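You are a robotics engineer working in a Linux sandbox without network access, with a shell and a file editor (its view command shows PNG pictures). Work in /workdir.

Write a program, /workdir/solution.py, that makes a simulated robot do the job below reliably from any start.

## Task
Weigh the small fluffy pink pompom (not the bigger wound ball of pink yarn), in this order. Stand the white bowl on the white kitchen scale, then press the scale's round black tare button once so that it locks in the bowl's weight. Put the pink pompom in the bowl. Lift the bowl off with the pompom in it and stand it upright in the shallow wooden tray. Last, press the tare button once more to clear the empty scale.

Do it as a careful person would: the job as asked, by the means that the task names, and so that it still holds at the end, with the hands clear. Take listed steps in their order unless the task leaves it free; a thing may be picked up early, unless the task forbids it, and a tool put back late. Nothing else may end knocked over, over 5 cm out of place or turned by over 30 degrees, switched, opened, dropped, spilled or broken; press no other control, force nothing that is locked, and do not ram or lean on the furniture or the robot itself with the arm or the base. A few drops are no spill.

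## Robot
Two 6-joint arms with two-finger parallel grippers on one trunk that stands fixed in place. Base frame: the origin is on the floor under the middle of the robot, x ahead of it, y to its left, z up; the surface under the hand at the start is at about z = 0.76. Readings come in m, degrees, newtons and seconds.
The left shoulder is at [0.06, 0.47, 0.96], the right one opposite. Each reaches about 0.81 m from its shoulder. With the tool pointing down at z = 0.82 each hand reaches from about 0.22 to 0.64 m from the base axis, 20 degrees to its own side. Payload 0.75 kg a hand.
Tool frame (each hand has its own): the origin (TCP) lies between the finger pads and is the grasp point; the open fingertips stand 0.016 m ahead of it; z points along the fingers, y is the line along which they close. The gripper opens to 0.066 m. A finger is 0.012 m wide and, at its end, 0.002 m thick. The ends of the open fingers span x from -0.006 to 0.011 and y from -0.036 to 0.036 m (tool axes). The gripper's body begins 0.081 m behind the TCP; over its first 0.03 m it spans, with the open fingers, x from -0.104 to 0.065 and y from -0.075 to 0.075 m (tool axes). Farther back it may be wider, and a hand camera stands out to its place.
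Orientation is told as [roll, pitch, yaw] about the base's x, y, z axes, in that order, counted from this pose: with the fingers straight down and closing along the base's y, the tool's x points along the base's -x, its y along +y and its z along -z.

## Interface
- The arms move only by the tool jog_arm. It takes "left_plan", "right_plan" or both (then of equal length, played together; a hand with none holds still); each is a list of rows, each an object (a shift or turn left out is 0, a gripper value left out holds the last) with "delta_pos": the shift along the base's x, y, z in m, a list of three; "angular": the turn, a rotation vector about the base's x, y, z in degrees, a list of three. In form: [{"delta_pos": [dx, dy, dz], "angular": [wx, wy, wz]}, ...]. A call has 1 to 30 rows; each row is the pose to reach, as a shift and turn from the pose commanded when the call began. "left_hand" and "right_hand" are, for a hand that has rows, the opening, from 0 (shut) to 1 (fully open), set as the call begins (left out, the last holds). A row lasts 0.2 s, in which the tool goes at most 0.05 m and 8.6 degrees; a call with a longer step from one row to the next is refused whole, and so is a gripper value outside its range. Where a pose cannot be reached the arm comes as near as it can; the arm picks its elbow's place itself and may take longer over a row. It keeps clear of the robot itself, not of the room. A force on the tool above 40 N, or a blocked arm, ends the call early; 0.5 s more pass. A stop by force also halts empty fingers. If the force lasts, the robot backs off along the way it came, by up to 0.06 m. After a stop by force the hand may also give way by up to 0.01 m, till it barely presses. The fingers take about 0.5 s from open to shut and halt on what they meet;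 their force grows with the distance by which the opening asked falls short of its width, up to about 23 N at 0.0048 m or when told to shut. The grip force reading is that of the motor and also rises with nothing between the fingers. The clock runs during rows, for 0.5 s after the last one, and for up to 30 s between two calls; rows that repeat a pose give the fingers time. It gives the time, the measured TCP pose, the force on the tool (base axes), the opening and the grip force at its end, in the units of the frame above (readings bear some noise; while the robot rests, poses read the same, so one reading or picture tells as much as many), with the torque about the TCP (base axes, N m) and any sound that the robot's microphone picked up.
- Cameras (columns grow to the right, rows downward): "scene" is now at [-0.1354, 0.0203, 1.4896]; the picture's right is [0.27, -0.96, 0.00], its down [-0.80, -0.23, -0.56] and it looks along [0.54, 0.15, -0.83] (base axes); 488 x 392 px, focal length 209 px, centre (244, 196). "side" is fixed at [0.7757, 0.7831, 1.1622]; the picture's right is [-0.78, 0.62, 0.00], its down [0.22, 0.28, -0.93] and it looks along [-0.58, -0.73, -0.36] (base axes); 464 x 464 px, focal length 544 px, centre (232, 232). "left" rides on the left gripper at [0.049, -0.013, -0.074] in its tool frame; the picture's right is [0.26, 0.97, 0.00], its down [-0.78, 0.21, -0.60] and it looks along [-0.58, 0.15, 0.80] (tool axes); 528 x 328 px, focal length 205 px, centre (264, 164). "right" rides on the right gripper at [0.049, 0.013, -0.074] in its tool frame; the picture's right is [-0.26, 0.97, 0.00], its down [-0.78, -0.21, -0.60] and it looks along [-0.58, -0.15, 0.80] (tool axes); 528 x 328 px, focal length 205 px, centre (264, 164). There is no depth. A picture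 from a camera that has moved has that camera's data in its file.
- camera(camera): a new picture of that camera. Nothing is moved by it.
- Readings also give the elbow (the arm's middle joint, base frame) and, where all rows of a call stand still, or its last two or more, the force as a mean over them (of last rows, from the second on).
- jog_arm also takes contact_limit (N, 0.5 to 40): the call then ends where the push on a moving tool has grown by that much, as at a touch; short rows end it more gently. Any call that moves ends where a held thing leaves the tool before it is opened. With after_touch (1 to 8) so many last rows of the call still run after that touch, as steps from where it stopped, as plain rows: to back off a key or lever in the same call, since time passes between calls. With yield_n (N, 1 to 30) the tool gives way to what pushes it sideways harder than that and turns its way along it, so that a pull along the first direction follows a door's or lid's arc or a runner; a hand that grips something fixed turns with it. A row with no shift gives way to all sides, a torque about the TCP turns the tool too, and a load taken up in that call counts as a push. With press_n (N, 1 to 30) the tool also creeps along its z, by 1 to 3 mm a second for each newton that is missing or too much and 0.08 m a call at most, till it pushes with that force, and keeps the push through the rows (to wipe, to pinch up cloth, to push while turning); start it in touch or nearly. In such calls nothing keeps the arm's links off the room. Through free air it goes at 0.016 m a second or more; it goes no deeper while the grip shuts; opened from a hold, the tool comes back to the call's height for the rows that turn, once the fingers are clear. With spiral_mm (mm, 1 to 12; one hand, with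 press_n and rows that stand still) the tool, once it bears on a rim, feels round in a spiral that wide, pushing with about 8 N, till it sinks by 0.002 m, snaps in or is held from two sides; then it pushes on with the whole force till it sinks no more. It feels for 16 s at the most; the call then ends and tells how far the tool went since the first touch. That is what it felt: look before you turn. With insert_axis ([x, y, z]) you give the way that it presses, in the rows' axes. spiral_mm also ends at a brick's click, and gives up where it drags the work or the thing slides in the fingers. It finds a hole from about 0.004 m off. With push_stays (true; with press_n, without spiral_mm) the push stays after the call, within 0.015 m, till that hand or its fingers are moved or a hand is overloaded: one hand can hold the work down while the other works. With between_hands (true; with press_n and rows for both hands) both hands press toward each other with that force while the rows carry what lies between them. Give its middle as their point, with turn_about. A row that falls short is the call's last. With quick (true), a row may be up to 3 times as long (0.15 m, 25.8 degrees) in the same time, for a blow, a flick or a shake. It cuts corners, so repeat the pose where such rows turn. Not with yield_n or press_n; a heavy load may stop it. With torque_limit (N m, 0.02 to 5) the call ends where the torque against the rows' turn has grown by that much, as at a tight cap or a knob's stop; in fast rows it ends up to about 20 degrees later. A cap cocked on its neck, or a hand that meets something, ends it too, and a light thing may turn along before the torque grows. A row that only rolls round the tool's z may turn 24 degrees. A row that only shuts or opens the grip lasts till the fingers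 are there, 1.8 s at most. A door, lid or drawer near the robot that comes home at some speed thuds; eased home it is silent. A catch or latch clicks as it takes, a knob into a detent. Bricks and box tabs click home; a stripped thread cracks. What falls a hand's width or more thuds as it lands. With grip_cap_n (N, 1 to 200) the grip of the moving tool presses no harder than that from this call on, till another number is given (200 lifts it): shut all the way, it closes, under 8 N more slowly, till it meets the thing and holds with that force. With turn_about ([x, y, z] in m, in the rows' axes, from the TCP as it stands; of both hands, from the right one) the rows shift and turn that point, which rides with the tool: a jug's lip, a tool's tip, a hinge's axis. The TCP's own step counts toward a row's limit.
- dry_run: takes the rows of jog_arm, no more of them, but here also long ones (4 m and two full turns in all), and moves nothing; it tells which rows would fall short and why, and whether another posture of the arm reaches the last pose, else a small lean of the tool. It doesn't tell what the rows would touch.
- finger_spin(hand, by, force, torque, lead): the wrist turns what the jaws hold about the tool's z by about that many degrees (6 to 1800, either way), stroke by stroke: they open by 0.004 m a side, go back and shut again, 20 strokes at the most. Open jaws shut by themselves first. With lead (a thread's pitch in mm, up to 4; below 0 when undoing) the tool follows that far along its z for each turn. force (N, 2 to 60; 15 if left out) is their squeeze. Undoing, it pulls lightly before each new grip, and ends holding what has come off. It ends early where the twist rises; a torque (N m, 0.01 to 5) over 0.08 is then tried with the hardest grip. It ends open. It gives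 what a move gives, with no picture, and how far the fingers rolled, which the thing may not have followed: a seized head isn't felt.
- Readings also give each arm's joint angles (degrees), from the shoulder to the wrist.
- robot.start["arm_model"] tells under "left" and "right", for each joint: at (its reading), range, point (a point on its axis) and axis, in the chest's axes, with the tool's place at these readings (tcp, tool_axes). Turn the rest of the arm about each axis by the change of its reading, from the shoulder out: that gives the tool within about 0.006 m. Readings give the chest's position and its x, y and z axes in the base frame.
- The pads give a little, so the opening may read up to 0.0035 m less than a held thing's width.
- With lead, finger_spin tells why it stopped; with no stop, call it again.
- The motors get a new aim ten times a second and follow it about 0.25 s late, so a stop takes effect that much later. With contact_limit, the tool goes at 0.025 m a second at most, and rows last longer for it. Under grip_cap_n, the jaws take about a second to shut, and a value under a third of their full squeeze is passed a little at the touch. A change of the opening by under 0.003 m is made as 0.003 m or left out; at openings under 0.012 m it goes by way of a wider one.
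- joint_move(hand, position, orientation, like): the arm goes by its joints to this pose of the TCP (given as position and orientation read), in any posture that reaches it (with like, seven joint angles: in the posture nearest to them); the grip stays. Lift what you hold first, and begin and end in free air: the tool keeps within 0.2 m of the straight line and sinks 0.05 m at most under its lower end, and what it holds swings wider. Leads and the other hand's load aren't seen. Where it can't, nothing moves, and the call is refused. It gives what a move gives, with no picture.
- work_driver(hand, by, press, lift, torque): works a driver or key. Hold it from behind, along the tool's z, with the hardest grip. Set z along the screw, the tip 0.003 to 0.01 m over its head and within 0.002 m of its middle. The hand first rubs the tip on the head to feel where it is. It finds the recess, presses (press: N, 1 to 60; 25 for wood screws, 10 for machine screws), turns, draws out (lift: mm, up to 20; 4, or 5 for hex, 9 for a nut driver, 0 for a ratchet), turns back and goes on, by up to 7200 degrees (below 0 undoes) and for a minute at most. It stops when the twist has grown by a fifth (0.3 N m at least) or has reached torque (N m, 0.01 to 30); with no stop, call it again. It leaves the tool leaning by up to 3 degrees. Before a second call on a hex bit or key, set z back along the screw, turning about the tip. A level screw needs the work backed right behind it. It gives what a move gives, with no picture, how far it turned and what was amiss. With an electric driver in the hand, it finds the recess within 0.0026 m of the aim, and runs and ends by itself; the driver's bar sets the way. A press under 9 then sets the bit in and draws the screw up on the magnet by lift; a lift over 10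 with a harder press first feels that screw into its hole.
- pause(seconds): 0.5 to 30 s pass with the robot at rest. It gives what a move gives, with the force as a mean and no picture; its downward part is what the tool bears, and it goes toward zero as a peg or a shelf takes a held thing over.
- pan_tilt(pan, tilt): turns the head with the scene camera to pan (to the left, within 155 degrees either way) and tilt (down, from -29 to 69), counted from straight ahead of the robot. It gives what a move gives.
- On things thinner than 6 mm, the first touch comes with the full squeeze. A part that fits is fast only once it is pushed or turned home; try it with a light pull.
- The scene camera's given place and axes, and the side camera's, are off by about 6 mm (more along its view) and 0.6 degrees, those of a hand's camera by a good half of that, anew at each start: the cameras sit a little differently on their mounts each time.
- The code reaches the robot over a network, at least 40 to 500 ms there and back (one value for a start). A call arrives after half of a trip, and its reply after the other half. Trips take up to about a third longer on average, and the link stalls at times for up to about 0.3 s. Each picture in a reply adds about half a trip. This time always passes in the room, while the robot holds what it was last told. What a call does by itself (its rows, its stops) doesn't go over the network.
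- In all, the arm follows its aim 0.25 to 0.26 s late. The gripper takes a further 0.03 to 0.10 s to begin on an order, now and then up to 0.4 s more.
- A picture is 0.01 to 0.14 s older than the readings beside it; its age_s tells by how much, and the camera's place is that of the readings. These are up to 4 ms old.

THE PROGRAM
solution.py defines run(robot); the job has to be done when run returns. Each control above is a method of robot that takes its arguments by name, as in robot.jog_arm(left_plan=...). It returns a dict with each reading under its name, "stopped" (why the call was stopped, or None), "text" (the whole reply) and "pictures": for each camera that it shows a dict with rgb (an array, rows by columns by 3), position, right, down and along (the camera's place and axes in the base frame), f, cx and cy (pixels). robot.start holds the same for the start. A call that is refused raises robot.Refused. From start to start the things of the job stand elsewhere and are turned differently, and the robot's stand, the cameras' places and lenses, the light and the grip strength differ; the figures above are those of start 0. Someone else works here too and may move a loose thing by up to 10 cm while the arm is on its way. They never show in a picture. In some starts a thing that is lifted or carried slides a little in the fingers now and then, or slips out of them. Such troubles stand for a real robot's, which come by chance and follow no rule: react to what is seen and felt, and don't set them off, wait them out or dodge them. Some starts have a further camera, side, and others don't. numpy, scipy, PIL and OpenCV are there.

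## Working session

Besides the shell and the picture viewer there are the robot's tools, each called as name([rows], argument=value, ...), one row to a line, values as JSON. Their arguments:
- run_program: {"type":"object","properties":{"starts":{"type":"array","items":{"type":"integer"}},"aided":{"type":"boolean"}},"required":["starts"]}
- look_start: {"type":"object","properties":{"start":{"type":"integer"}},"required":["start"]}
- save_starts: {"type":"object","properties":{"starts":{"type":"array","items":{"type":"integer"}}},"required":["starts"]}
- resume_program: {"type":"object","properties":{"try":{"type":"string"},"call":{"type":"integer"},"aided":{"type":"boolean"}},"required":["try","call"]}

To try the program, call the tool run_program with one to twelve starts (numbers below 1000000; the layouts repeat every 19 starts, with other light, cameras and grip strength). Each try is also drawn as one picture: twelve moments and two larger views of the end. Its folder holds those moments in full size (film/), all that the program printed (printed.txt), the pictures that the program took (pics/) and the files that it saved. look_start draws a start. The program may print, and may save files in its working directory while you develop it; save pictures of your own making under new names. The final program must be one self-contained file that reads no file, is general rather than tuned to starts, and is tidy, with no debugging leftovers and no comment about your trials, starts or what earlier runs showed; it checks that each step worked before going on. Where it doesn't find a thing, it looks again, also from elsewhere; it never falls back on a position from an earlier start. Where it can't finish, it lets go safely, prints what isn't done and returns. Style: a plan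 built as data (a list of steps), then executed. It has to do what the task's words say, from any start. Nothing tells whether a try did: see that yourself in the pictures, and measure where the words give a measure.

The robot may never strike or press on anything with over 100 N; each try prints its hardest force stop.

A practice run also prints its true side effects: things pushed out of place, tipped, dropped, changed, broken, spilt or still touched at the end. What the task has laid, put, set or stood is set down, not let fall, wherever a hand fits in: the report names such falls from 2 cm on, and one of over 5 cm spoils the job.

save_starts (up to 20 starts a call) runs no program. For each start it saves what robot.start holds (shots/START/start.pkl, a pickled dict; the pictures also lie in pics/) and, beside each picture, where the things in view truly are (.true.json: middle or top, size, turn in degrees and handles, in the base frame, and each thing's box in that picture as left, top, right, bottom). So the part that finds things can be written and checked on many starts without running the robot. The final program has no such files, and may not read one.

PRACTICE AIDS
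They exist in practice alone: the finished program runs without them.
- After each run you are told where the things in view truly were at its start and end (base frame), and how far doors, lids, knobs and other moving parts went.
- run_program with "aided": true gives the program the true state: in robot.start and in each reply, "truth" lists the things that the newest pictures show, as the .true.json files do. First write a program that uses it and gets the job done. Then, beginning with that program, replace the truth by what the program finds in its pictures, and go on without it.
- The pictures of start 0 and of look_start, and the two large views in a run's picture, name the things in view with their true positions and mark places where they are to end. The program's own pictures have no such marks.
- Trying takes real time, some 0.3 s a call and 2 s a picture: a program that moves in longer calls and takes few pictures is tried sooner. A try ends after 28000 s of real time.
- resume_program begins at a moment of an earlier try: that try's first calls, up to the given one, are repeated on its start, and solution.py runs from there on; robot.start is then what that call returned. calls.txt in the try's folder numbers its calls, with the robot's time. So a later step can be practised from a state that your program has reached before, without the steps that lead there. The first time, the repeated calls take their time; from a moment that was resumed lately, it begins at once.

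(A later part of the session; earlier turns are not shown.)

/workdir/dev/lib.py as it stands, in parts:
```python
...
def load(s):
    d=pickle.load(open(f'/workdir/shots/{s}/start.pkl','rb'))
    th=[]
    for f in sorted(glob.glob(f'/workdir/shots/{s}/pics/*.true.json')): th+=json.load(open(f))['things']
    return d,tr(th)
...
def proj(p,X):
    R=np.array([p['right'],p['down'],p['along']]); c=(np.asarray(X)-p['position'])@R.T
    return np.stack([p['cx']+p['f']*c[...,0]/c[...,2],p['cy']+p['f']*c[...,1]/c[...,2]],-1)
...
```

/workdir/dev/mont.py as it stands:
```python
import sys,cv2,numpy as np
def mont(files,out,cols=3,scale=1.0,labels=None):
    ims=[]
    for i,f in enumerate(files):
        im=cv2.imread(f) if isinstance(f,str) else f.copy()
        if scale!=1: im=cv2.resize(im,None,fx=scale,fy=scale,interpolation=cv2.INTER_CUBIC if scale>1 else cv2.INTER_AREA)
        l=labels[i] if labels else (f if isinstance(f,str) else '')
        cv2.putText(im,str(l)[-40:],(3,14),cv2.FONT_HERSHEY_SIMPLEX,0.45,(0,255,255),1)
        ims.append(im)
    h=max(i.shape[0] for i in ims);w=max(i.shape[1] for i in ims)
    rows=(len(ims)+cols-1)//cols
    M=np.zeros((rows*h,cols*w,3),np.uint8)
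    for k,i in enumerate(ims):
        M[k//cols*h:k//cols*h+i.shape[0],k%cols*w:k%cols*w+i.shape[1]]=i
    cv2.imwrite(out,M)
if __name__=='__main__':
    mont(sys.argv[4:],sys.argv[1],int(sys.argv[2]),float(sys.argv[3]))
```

View /workdir/dev/m1.png

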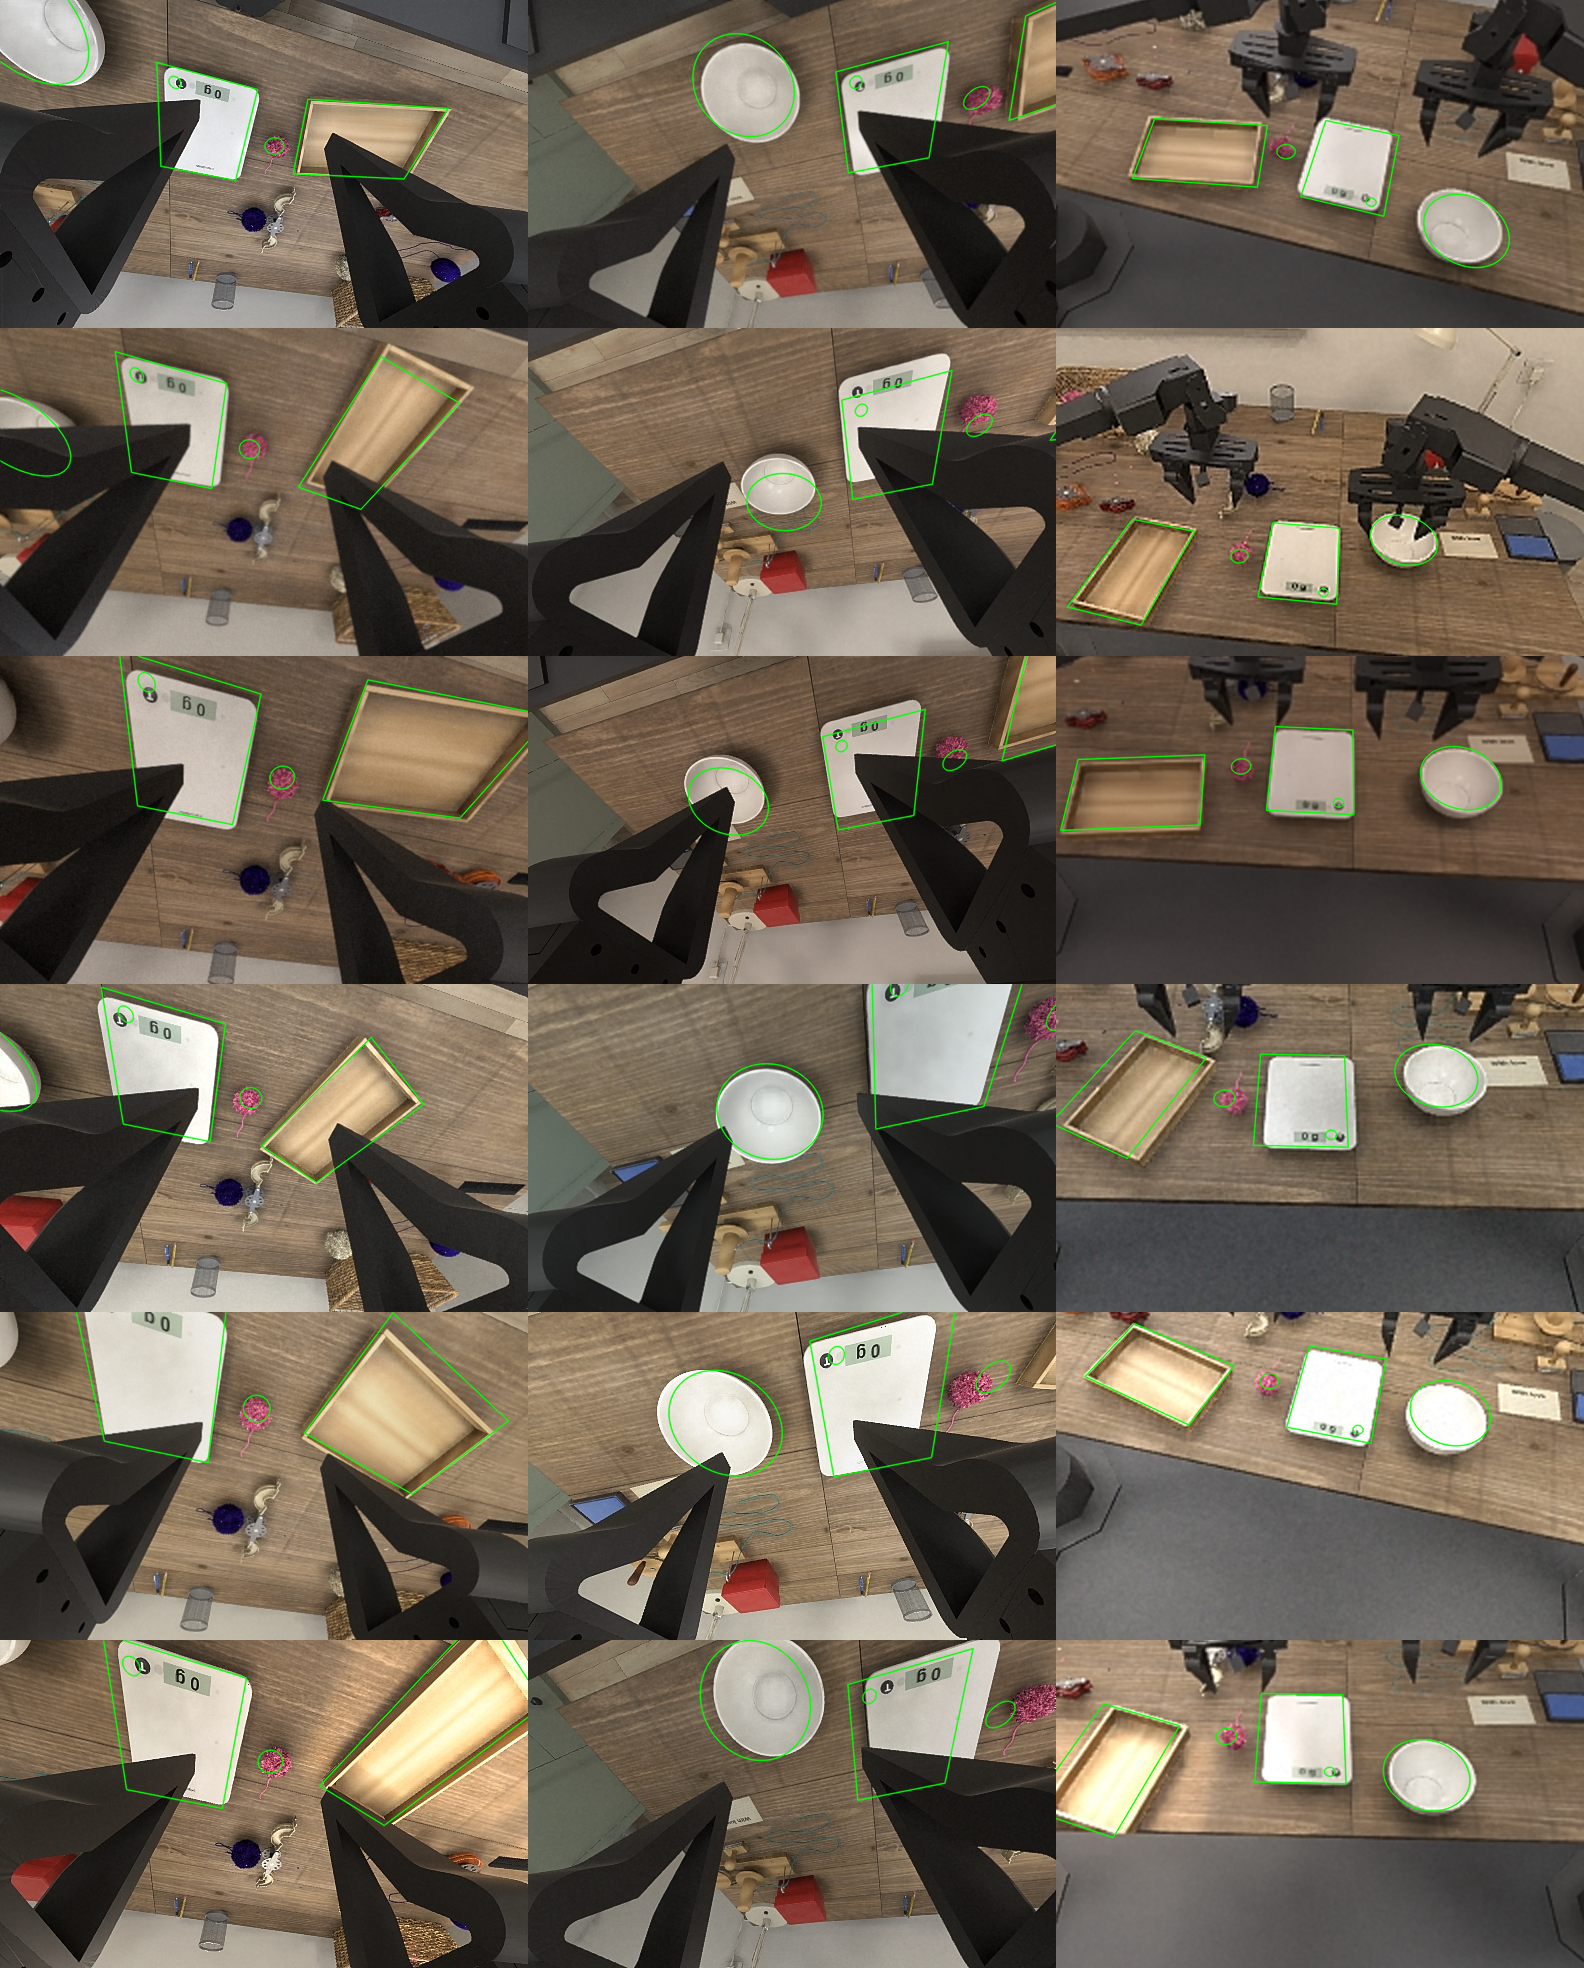

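```bash
cd /workdir; cat > dev/prof.py <<'E'
from lib import *
from scipy.optimize import least_squares
ims=[]
for s in (1,4,9,3,11,10):
    d,T=load(s); p=d['pictures']['side']; b=np.array(T['cereal bowl']['centre'])
    # rectify on the vertical plane through the bowl's axis
    v=b-p['position']; t=np.array([-v[1],v[0],0]); t/=np.linalg.norm(t)
    g=np.arange(-0.1,0.1,0.0004); z=np.arange(0.87,0.73,-0.0004)
    X=b[None,None,:]*[1,1,0]+g[None,:,None]*t+z[:,None,None]*np.array([0,0,1])
    u=(proj(p,X)-0.5).astype(np.float32)
    im=cv2.remap(p['rgb'][...,::-1].copy(),u[...,0],u[...,1],cv2.INTER_CUBIC)
    for k in range(0,500,25): cv2.line(im,(k,0),(k,8),(0,255,0)); cv2.line(im,(0,k),(8,k),(0,255,0))
    ims.append(im); print(np.degrees(np.arctan2(-v[2],np.hypot(v[0],v[1]))))
for s,c in ((3,'left'),(4,'right'),(5,'left')):
    d,T=load(s); p=d['pictures'][c]; b=np.array(T['kitchen scale']['centre'])
    g=np.arange(0.1,-0.1,-0.0004); z=np.arange(0.0,-0.14,-0.0004)
    X=b[None,None,:]*[1,1,0]+g[None,:,None]*np.array([0,1,0])+z[:,None,None]*np.array([1,0,0])+[0,0,.778]
    u=(proj(p,X)-0.5).astype(np.float32)
    ims.append(cv2.remap(p['rgb'][...,::-1].copy(),u[...,0],u[...,1],cv2.INTER_CUBIC))
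mont(ims,'/workdir/dev/m1.png',3)
E
python3 dev/prof.py
```

```text
12.693070329535734
15.447308218439263
14.796030344186091
16.078876269946317
19.222675611795427
22.208267571011515
```

View /workdir/dev/m1.png

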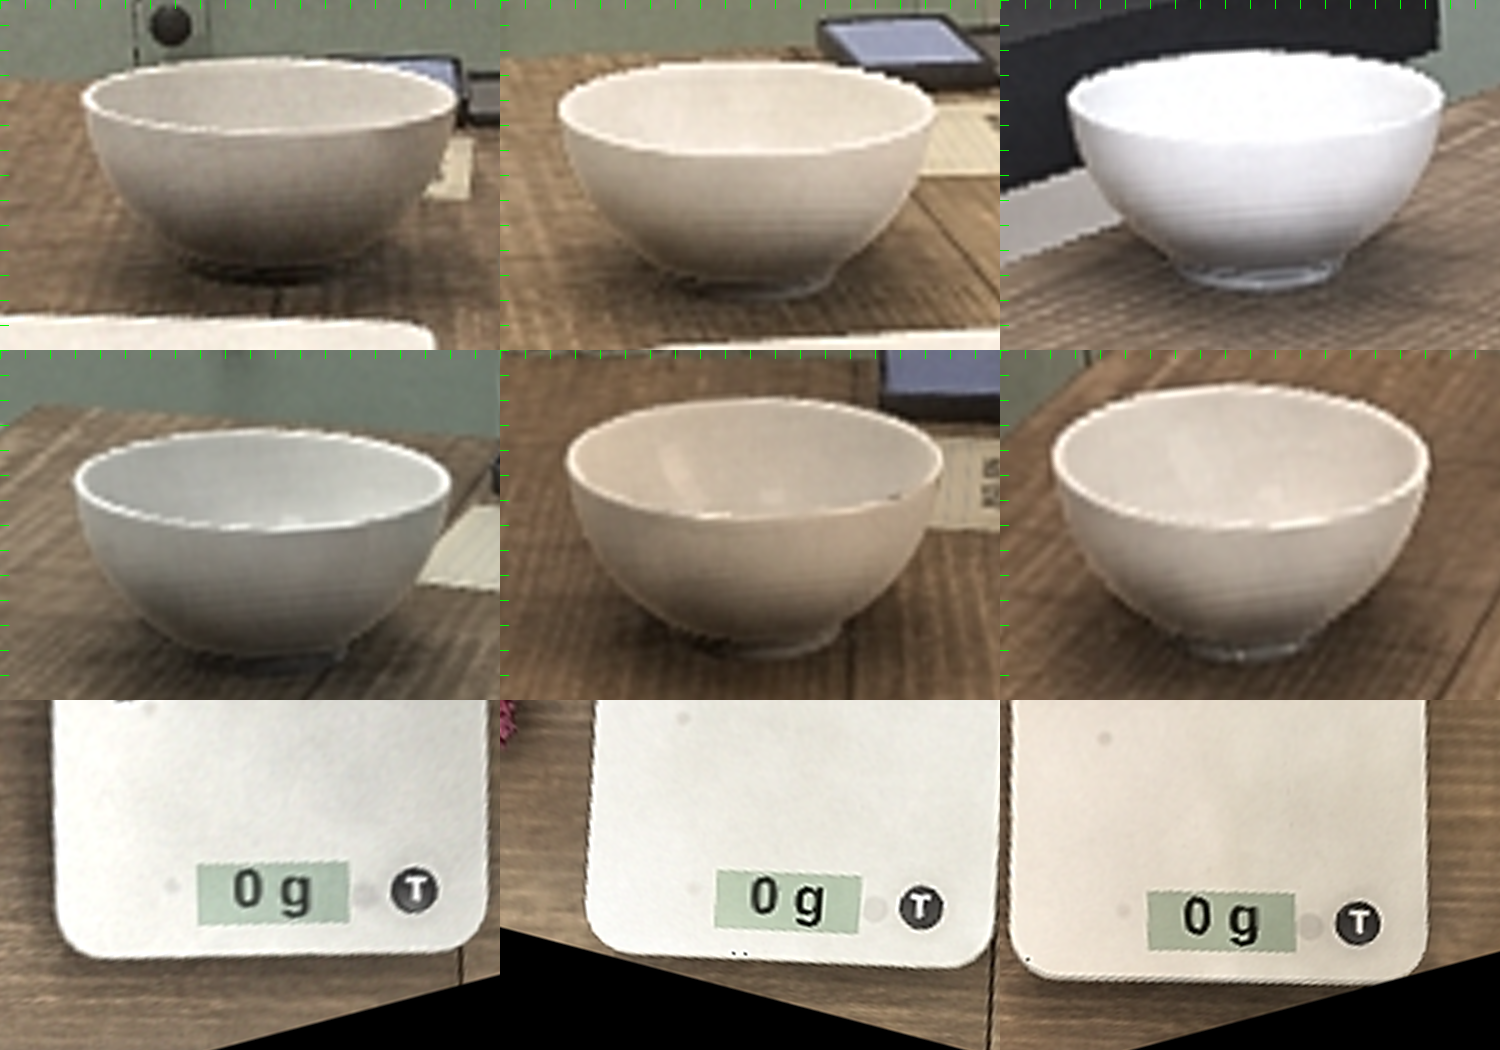

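```bash
cd /workdir; cat > solution.py <<'E'
import numpy as np, os, time, pickle
from scipy.spatial.transform import Rotation as Rot
D0=np.diag([-1.,1,-1])
def Rof(o): return Rot.from_euler('xyz',o,degrees=True).as_matrix()@D0
def rv(v): return Rot.from_rotvec(v,degrees=True).as_matrix()
SH={'left':np.array([.06,.47]),'right':np.array([.06,-.47])}
def az(h,p): d=np.array(p[:2])-SH[h]; return np.degrees(np.arctan2(d[1],d[0]))
def ori(yaw,lean=0,toward=0):
    t=np.radians(toward)
    return rv(lean*np.array([np.sin(t),-np.cos(t),0]))@rv([0,0,yaw])@D0
def run(robot):
    st={'r':robot.start}; log=[]; mlog=[]
    T={}
    def truth(r):
        for t in r['truth']:
            if t['name']=='pompom' and t['top_z']-t['centre'][2]>0.026: continue
            if 'centre' in t: T[t['name']]=t
    tt=robot.start['truth']
    print(type(tt)); truth(robot.start)
    cmd={h:[np.array(robot.start[h+'_position']),Rof(robot.start[h+'_orientation'])] for h in SH}
    def jog(h,d,w=(0,0,0),grip=None,step=0.03,hold=0,**kw):
        d=np.array(d,float); w=np.array(w,float)
        n=int(max(1,np.ceil(np.linalg.norm(d)/step),np.ceil(np.linalg.norm(w)/6)))
        rows=[{'delta_pos':list(map(float,d*k/n)),'angular':list(map(float,w*k/n))} for k in list(range(1,n+1))+[n]*hold]
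        a={h+'_plan':rows}
        if grip is not None: a[h+'_hand']=grip
        r=robot.jog_arm(**a,**kw); st['r']=r
        cmd[h]=[cmd[h][0]+d,rv(w)@cmd[h][1]]
        mlog.append((h,cmd[h],{k:v for k,v in r.items() if k not in('pictures','truth')}))
        print('  ',h,np.round(d,3),kw,'pos',r[h+'_position'],'cmd-pos',np.round(cmd[h][0]-r[h+'_position'],4),'F',r[h+'_ft_force'],'w',r[h+'_width'],r[h+'_finger_force'],r[h+'_joint angles'],r['stopped'],r['time_s'])
        extra=[l for l in r['text'].split('\n') if not l.startswith(('left_','right_','chest','head','time_s')) and 'joints allow' not in l]
        if extra: print('     TEXT',extra)
        return r
    def move(h,p,R,grip=None,n=3,tol=0.003,**kw):
        print(h,'to',np.round(p,3))
        for i in range(n):
            r=st['r']
            d=np.array(p)-np.array(r[h+'_position'])
            w=Rot.from_matrix(R@Rof(r[h+'_orientation']).T).as_rotvec(degrees=True)
            if i and np.linalg.norm(d)<tol: break
            r=jog(h,d,w,grip,**kw)
            if r['stopped']: break
        return r
    def pic(label,*cams):
        for c in cams:
            if c not in robot.start['pictures']: continue
            r=robot.camera(camera=c); truth(r)
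            log.append(dict(label=label,cam=c,pic=r['pictures'][c],truth=r['truth'],state={k:v for k,v in st['r'].items() if k not in('pictures','truth')}))
        print('PIC',label,{k:(T[k]['centre'],T[k].get('tilt'),T[k].get('now')) for k in ('cereal bowl','pompom','kitchen scale tare button','pompom tie') if k in T})
        pickle.dump((log,mlog),open('log.pkl','wb'))
    def u(a): return np.array([np.cos(np.radians(a)),np.sin(np.radians(a)),0])
    Z=np.array([0,0,1.])
    home={'left':[0.30,0.42,1.05],'right':[0.30,-0.42,1.05]}
    for h in home: move(h,home[h],ori(0),n=1)
    st['r']=robot.pan_tilt(pan=0,tilt=58)
    pic('survey','scene')
    pan=np.array(T['kitchen scale']['centre'])+[0.022,0,0]; pan[2]=0.778
    def carry(h,src,dst,a0,a1,zc):
        sg=1 if h=='right' else -1
        R0=ori(a0-90*sg,16,a0); R1=ori(a1-90*sg,16,a1)
        g=src-0.071*u(a0)+Z*0.056
        move(h,g-0.10*R0[:,2],R0,grip=1.0); pic('bowl high',h)
        move(h,g-0.05*R0[:,2],R0,grip=0.7); pic('bowl low',h)
        move(h,g,R0,contact_limit=12); pic('bowl at',h)
        jog(h,[0,0,0],grip=0.0,hold=4); pic('bowl shut',h,'side')
        g1=g*[1,1,0]+Z*(zc+0.056)
        move(h,g1,R0,step=0.015); pic('bowl lifted',h,'side','scene')
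        g=dst-0.071*u(a1)+Z*0.056
        move(h,g*[1,1,0]+Z*(zc+0.056),R1,step=0.02); pic('bowl over',h,'side','scene')
        for k in range(6):
            r=jog(h,[0,0,-0.012],step=0.006,contact_limit=6)
            if r['stopped']: break
        pic('bowl down',h,'side')
        jog(h,[0,0,0],grip=0.6,hold=4); pic('bowl open',h)
        move(h,g-0.08*R1[:,2],R1,n=1); pic('bowl left',h,'side')
    def press():
        h='right'; b=np.array(T['kitchen scale tare button']['handles'][0]); R=ori(0,8,az(h,b))
        move(h,b+Z*0.12,R,grip=0.0); pic('button high',h)
        move(h,b+Z*0.045,R); pic('button low',h,'side')
        r=jog(h,[0,0,-0.05],step=0.005,contact_limit=8); pic('button pressed',h,'side')
        move(h,b+Z*0.12,R); pic('button after',h,'scene')
        move(h,home[h],ori(0),grip=1.0,n=1)
    b=np.array(T['cereal bowl']['centre']); b[2]=0.76
    a1=az('right',pan)
    carry('right',b,pan,a1,a1,0.80)
    press()
    h='left'; p=np.array(T['pompom']['centre']); R=ori(0)
    move(h,p+Z*0.14,R,grip=1.0); pic('pom high',h)
    move(h,p+Z*0.06,R); pic('pom low',h)
    move(h,p+Z*0.003,R,contact_limit=12); pic('pom at',h)
    jog(h,[0,0,0],grip=0.0,hold=6,grip_cap_n=8); pic('pom shut',h,'side')
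    move(h,p+Z*0.11,R); pic('pom lifted',h,'side')
    b=np.array(T['cereal bowl']['centre']); a=az(h,b); R=ori(0,12,a)
    move(h,b*[1,1,0]+Z*0.89,R); pic('pom over',h,'side','scene')
    move(h,b*[1,1,0]+Z*0.815,R,contact_limit=8); pic('pom in',h,'side')
    jog(h,[0,0,0],grip=0.8,hold=4,grip_cap_n=200); pic('pom open',h)
    move(h,b*[1,1,0]+Z*0.90,R,n=1); pic('pom left',h,'side','scene')
    b=np.array(T['cereal bowl']['centre']); b[2]=0.778
    t=np.array(T['wooden tray']['centre']); t[2]=0.763
    carry('left',b,t,a,-70,0.81)
    move(h,home[h],ori(0),grip=1.0,n=1)
    press()
    pic('end','scene','side')
E
```

```text
(no output)
```

run_program(starts=[0], aided=true)

```text
start 0: the program ran to its end; ended at 145 s after 132 calls; force stops 0; side effects: none; picture: runs/003_start0/film.png
truly, at the start (base frame, m): cereal bowl middle [0.302, -0.178, 0.794], turned -94.0 degrees; kitchen scale pan top [0.448, 0.05, 0.778], turned -90.0 degrees; kitchen scale tare button middle [0.344, -0.005, 0.779], slid to -0.0 (shut 0.0, open 0.002); pompom middle [0.424, 0.197, 0.78]; bowl top [0.302, -0.178, 0.768], turned -94.0 degrees; wooden tray top [0.369, 0.368, 0.763], turned 101.0 degrees; kitchen scale middle [0.43, 0.05, 0.769], turned -90.0 degrees; pompom tie middle [0.479, 0.197, 0.764]; wooden tray middle [0.369, 0.368, 0.775], turned 101.0 degrees
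truly, at the end (base frame, m): cereal bowl middle [0.374, 0.368, 0.798], turned -124.0 degrees; kitchen scale pan top [0.448, 0.05, 0.778], turned -90.0 degrees; kitchen scale tare button middle [0.344, -0.005, 0.779], slid to -0.0 (shut 0.0, open 0.002); pompom middle [0.378, 0.352, 0.792]; bowl top [0.374, 0.368, 0.772], turned -124.0 degrees; wooden tray top [0.369, 0.368, 0.763], turned 101.0 degrees; pompom tie middle [0.393, 0.376, 0.778]; wooden tray middle [0.369, 0.368, 0.775], turned 101.0 degrees; pompom maker half middle [0.55, 0.56, 0.785], turned -78.0 degrees; red first upper arch middle [0.544, 0.555, 0.782], turned to 0.0 degrees (shut 0.0, open 180.0); index card middle [0.525, -0.355, 0.761], turned -87.0 degrees; red first lower arch middle [0.544, 0.555, 0.771], turned to 0.0 degrees (shut 0.0, open 180.0); red second upper arch middle [0.556, 0.565, 0.782], turned to -0.0 degrees (shut 0.0, open 180.0); ink pad middle [0.565, -0.5, 0.768], turned -90.0 degrees; pompom maker middle [0.55, 0.56, 0.768], turned -78.0 degrees; cream second upper arch middle [0.589, 0.26, 0.781], turned to 168.0 degrees (shut 0.0, open 180.0)
truly, parts that move: kitchen scale tare button slides from 0 (shut) to 2 (open) mm: -0 at the start, -0 to 2 on the way, -0 at the end; red first upper arch turns from 0 (shut) to 180 (open) degrees: 0 at the start, 0 to 0 on the way, 0 at the end; red first lower arch turns from 0 (shut) to 180 (open) degrees: 0 at the start, 0 to 0 on the way, 0 at the end; cream second upper arch turns from 0 (shut) to 180 (open) degrees: 168 at the start, 168 to 168 on the way, 168 at the end; cream second lower arch turns from 0 (shut) to 180 (open) degrees: 168 at the start, 168 to 168 on the way, 168 at the end; cream first upper arch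 turns from 0 (shut) to 180 (open) degrees: 172 at the start, 172 to 172 on the way, 172 at the end; cream first lower arch turns from 0 (shut) to 180 (open) degrees: 172 at the start, 172 to 172 on the way, 172 at the end; orange first upper arch turns from 0 (shut) to 180 (open) degrees: 0 at the start, 0 to 0 on the way, 0 at the end
.393, 0.376, 0.778], None, None)}
right to [ 0.344 -0.005  0.826]
   right [ 0.    -0.002 -0.075] {} pos [0.3436, -0.0037, 0.8332] cmd-pos [-0.003  -0.0064 -0.0477] F [1.7, 3.7, 5.5] w 0.0 16.4 [58.7, 40.6, 0.0, 72.5, -0.1, 58.4, 58.6] None 132.1
   right [ 0.    -0.001 -0.007] {} pos [0.3435, -0.0062, 0.8244] cmd-pos [-0.0025 -0.0052 -0.0461] F [-3.7, -4.2, 4.2] w 0.0 16.6 [58.5, 41.5, 0.0, 72.6, 0.2, 58.3, 58.6] None 133.1
PIC button low {'cereal bowl': ([0.374, 0.368, 0.798], 0, None), 'pompom': ([0.378, 0.352, 0.792], None, None), 'kitchen scale tare button': ([0.344, -0.005, 0.779], None, -0.0), 'pompom tie': ([0.393, 0.376, 0.778], None, None)}
   right [ 0.    0.   -0.05] {'contact_limit': 8} pos [0.3455, -0.0047, 0.794] cmd-pos [-0.0045 -0.0067 -0.0657] F [3.8, 7.0, 3.4] w 0.0 16.2 [58.4, 44.6, 0.0, 73.3, 0.3, 54.2, 58.4] stopped in row 9 (right hand): the force on the tool changed by as much as was asked; the commanded pose now lies on the row's line, as far along as the tool got 136.4
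     TEXT ['heard: click', "stopped in row 9 (right hand): the force on the tool changed by as much as was asked; the commanded pose now lies on the row's line, as far along as the tool got"]
PIC button pressed {'cereal bowl': ([0.374, 0.368, 0.798], 0, None), 'pompom': ([0.378, 0.352, 0.792], None, None), 'kitchen scale tare button': ([0.344, -0.005, 0.777], None, 0.002), 'pompom tie': ([0.393, 0.376, 0.778], None, None)}
right to [ 0.344 -0.005  0.901]
   right [-0.002 -0.     0.107] {} pos [0.3441, -0.0067, 0.8799] cmd-pos [-0.0046 -0.005  -0.0446] F [0.3, -0.5, -8.4] w 0.0 16.8 [58.5, 38.4, 0.0, 66.9, 0.0, 68.6, 58.6] None 138.7
   right [-0.     0.002  0.021] {} pos [0.3446, -0.0042, 0.9024] cmd-pos [-0.0052 -0.0058 -0.046 ] F [1.2, 1.7, -8.1] w 0.0 16.2 [58.5, 36.4, 0.0, 66.2, 0.2, 69.6, 58.4] None 139.7
PIC button after {'cereal bowl': ([0.374, 0.368, 0.798], 0, None), 'pompom': ([0.378, 0.352, 0.792], None, None), 'kitchen scale tare button': ([0.344, -0.005, 0.779], None, -0.0), 'pompom tie': ([0.393, 0.376, 0.778], None, None)}
right to [ 0.3  -0.42  1.05]
   right [-0.045 -0.416  0.148] {} pos [0.303, -0.4127, 1.0733] cmd-pos [-0.0082 -0.0131 -0.0693] F [2.7, 1.1, -8.1] w 0.0658 0.0 [11.0, -21.0, 0.0, 108.8, 2.7, 91.7, 11.1] None 144.2
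PIC end {'cereal bowl': ([0.374, 0.368, 0.798], 0, None), 'pompom': ([0.378, 0.352, 0.792], None, None), 'kitchen scale tare button': ([0.344, -0.005, 0.779], None, -0.0), 'pompom tie': ([0.393, 0.376, 0.778], None, None)}
```

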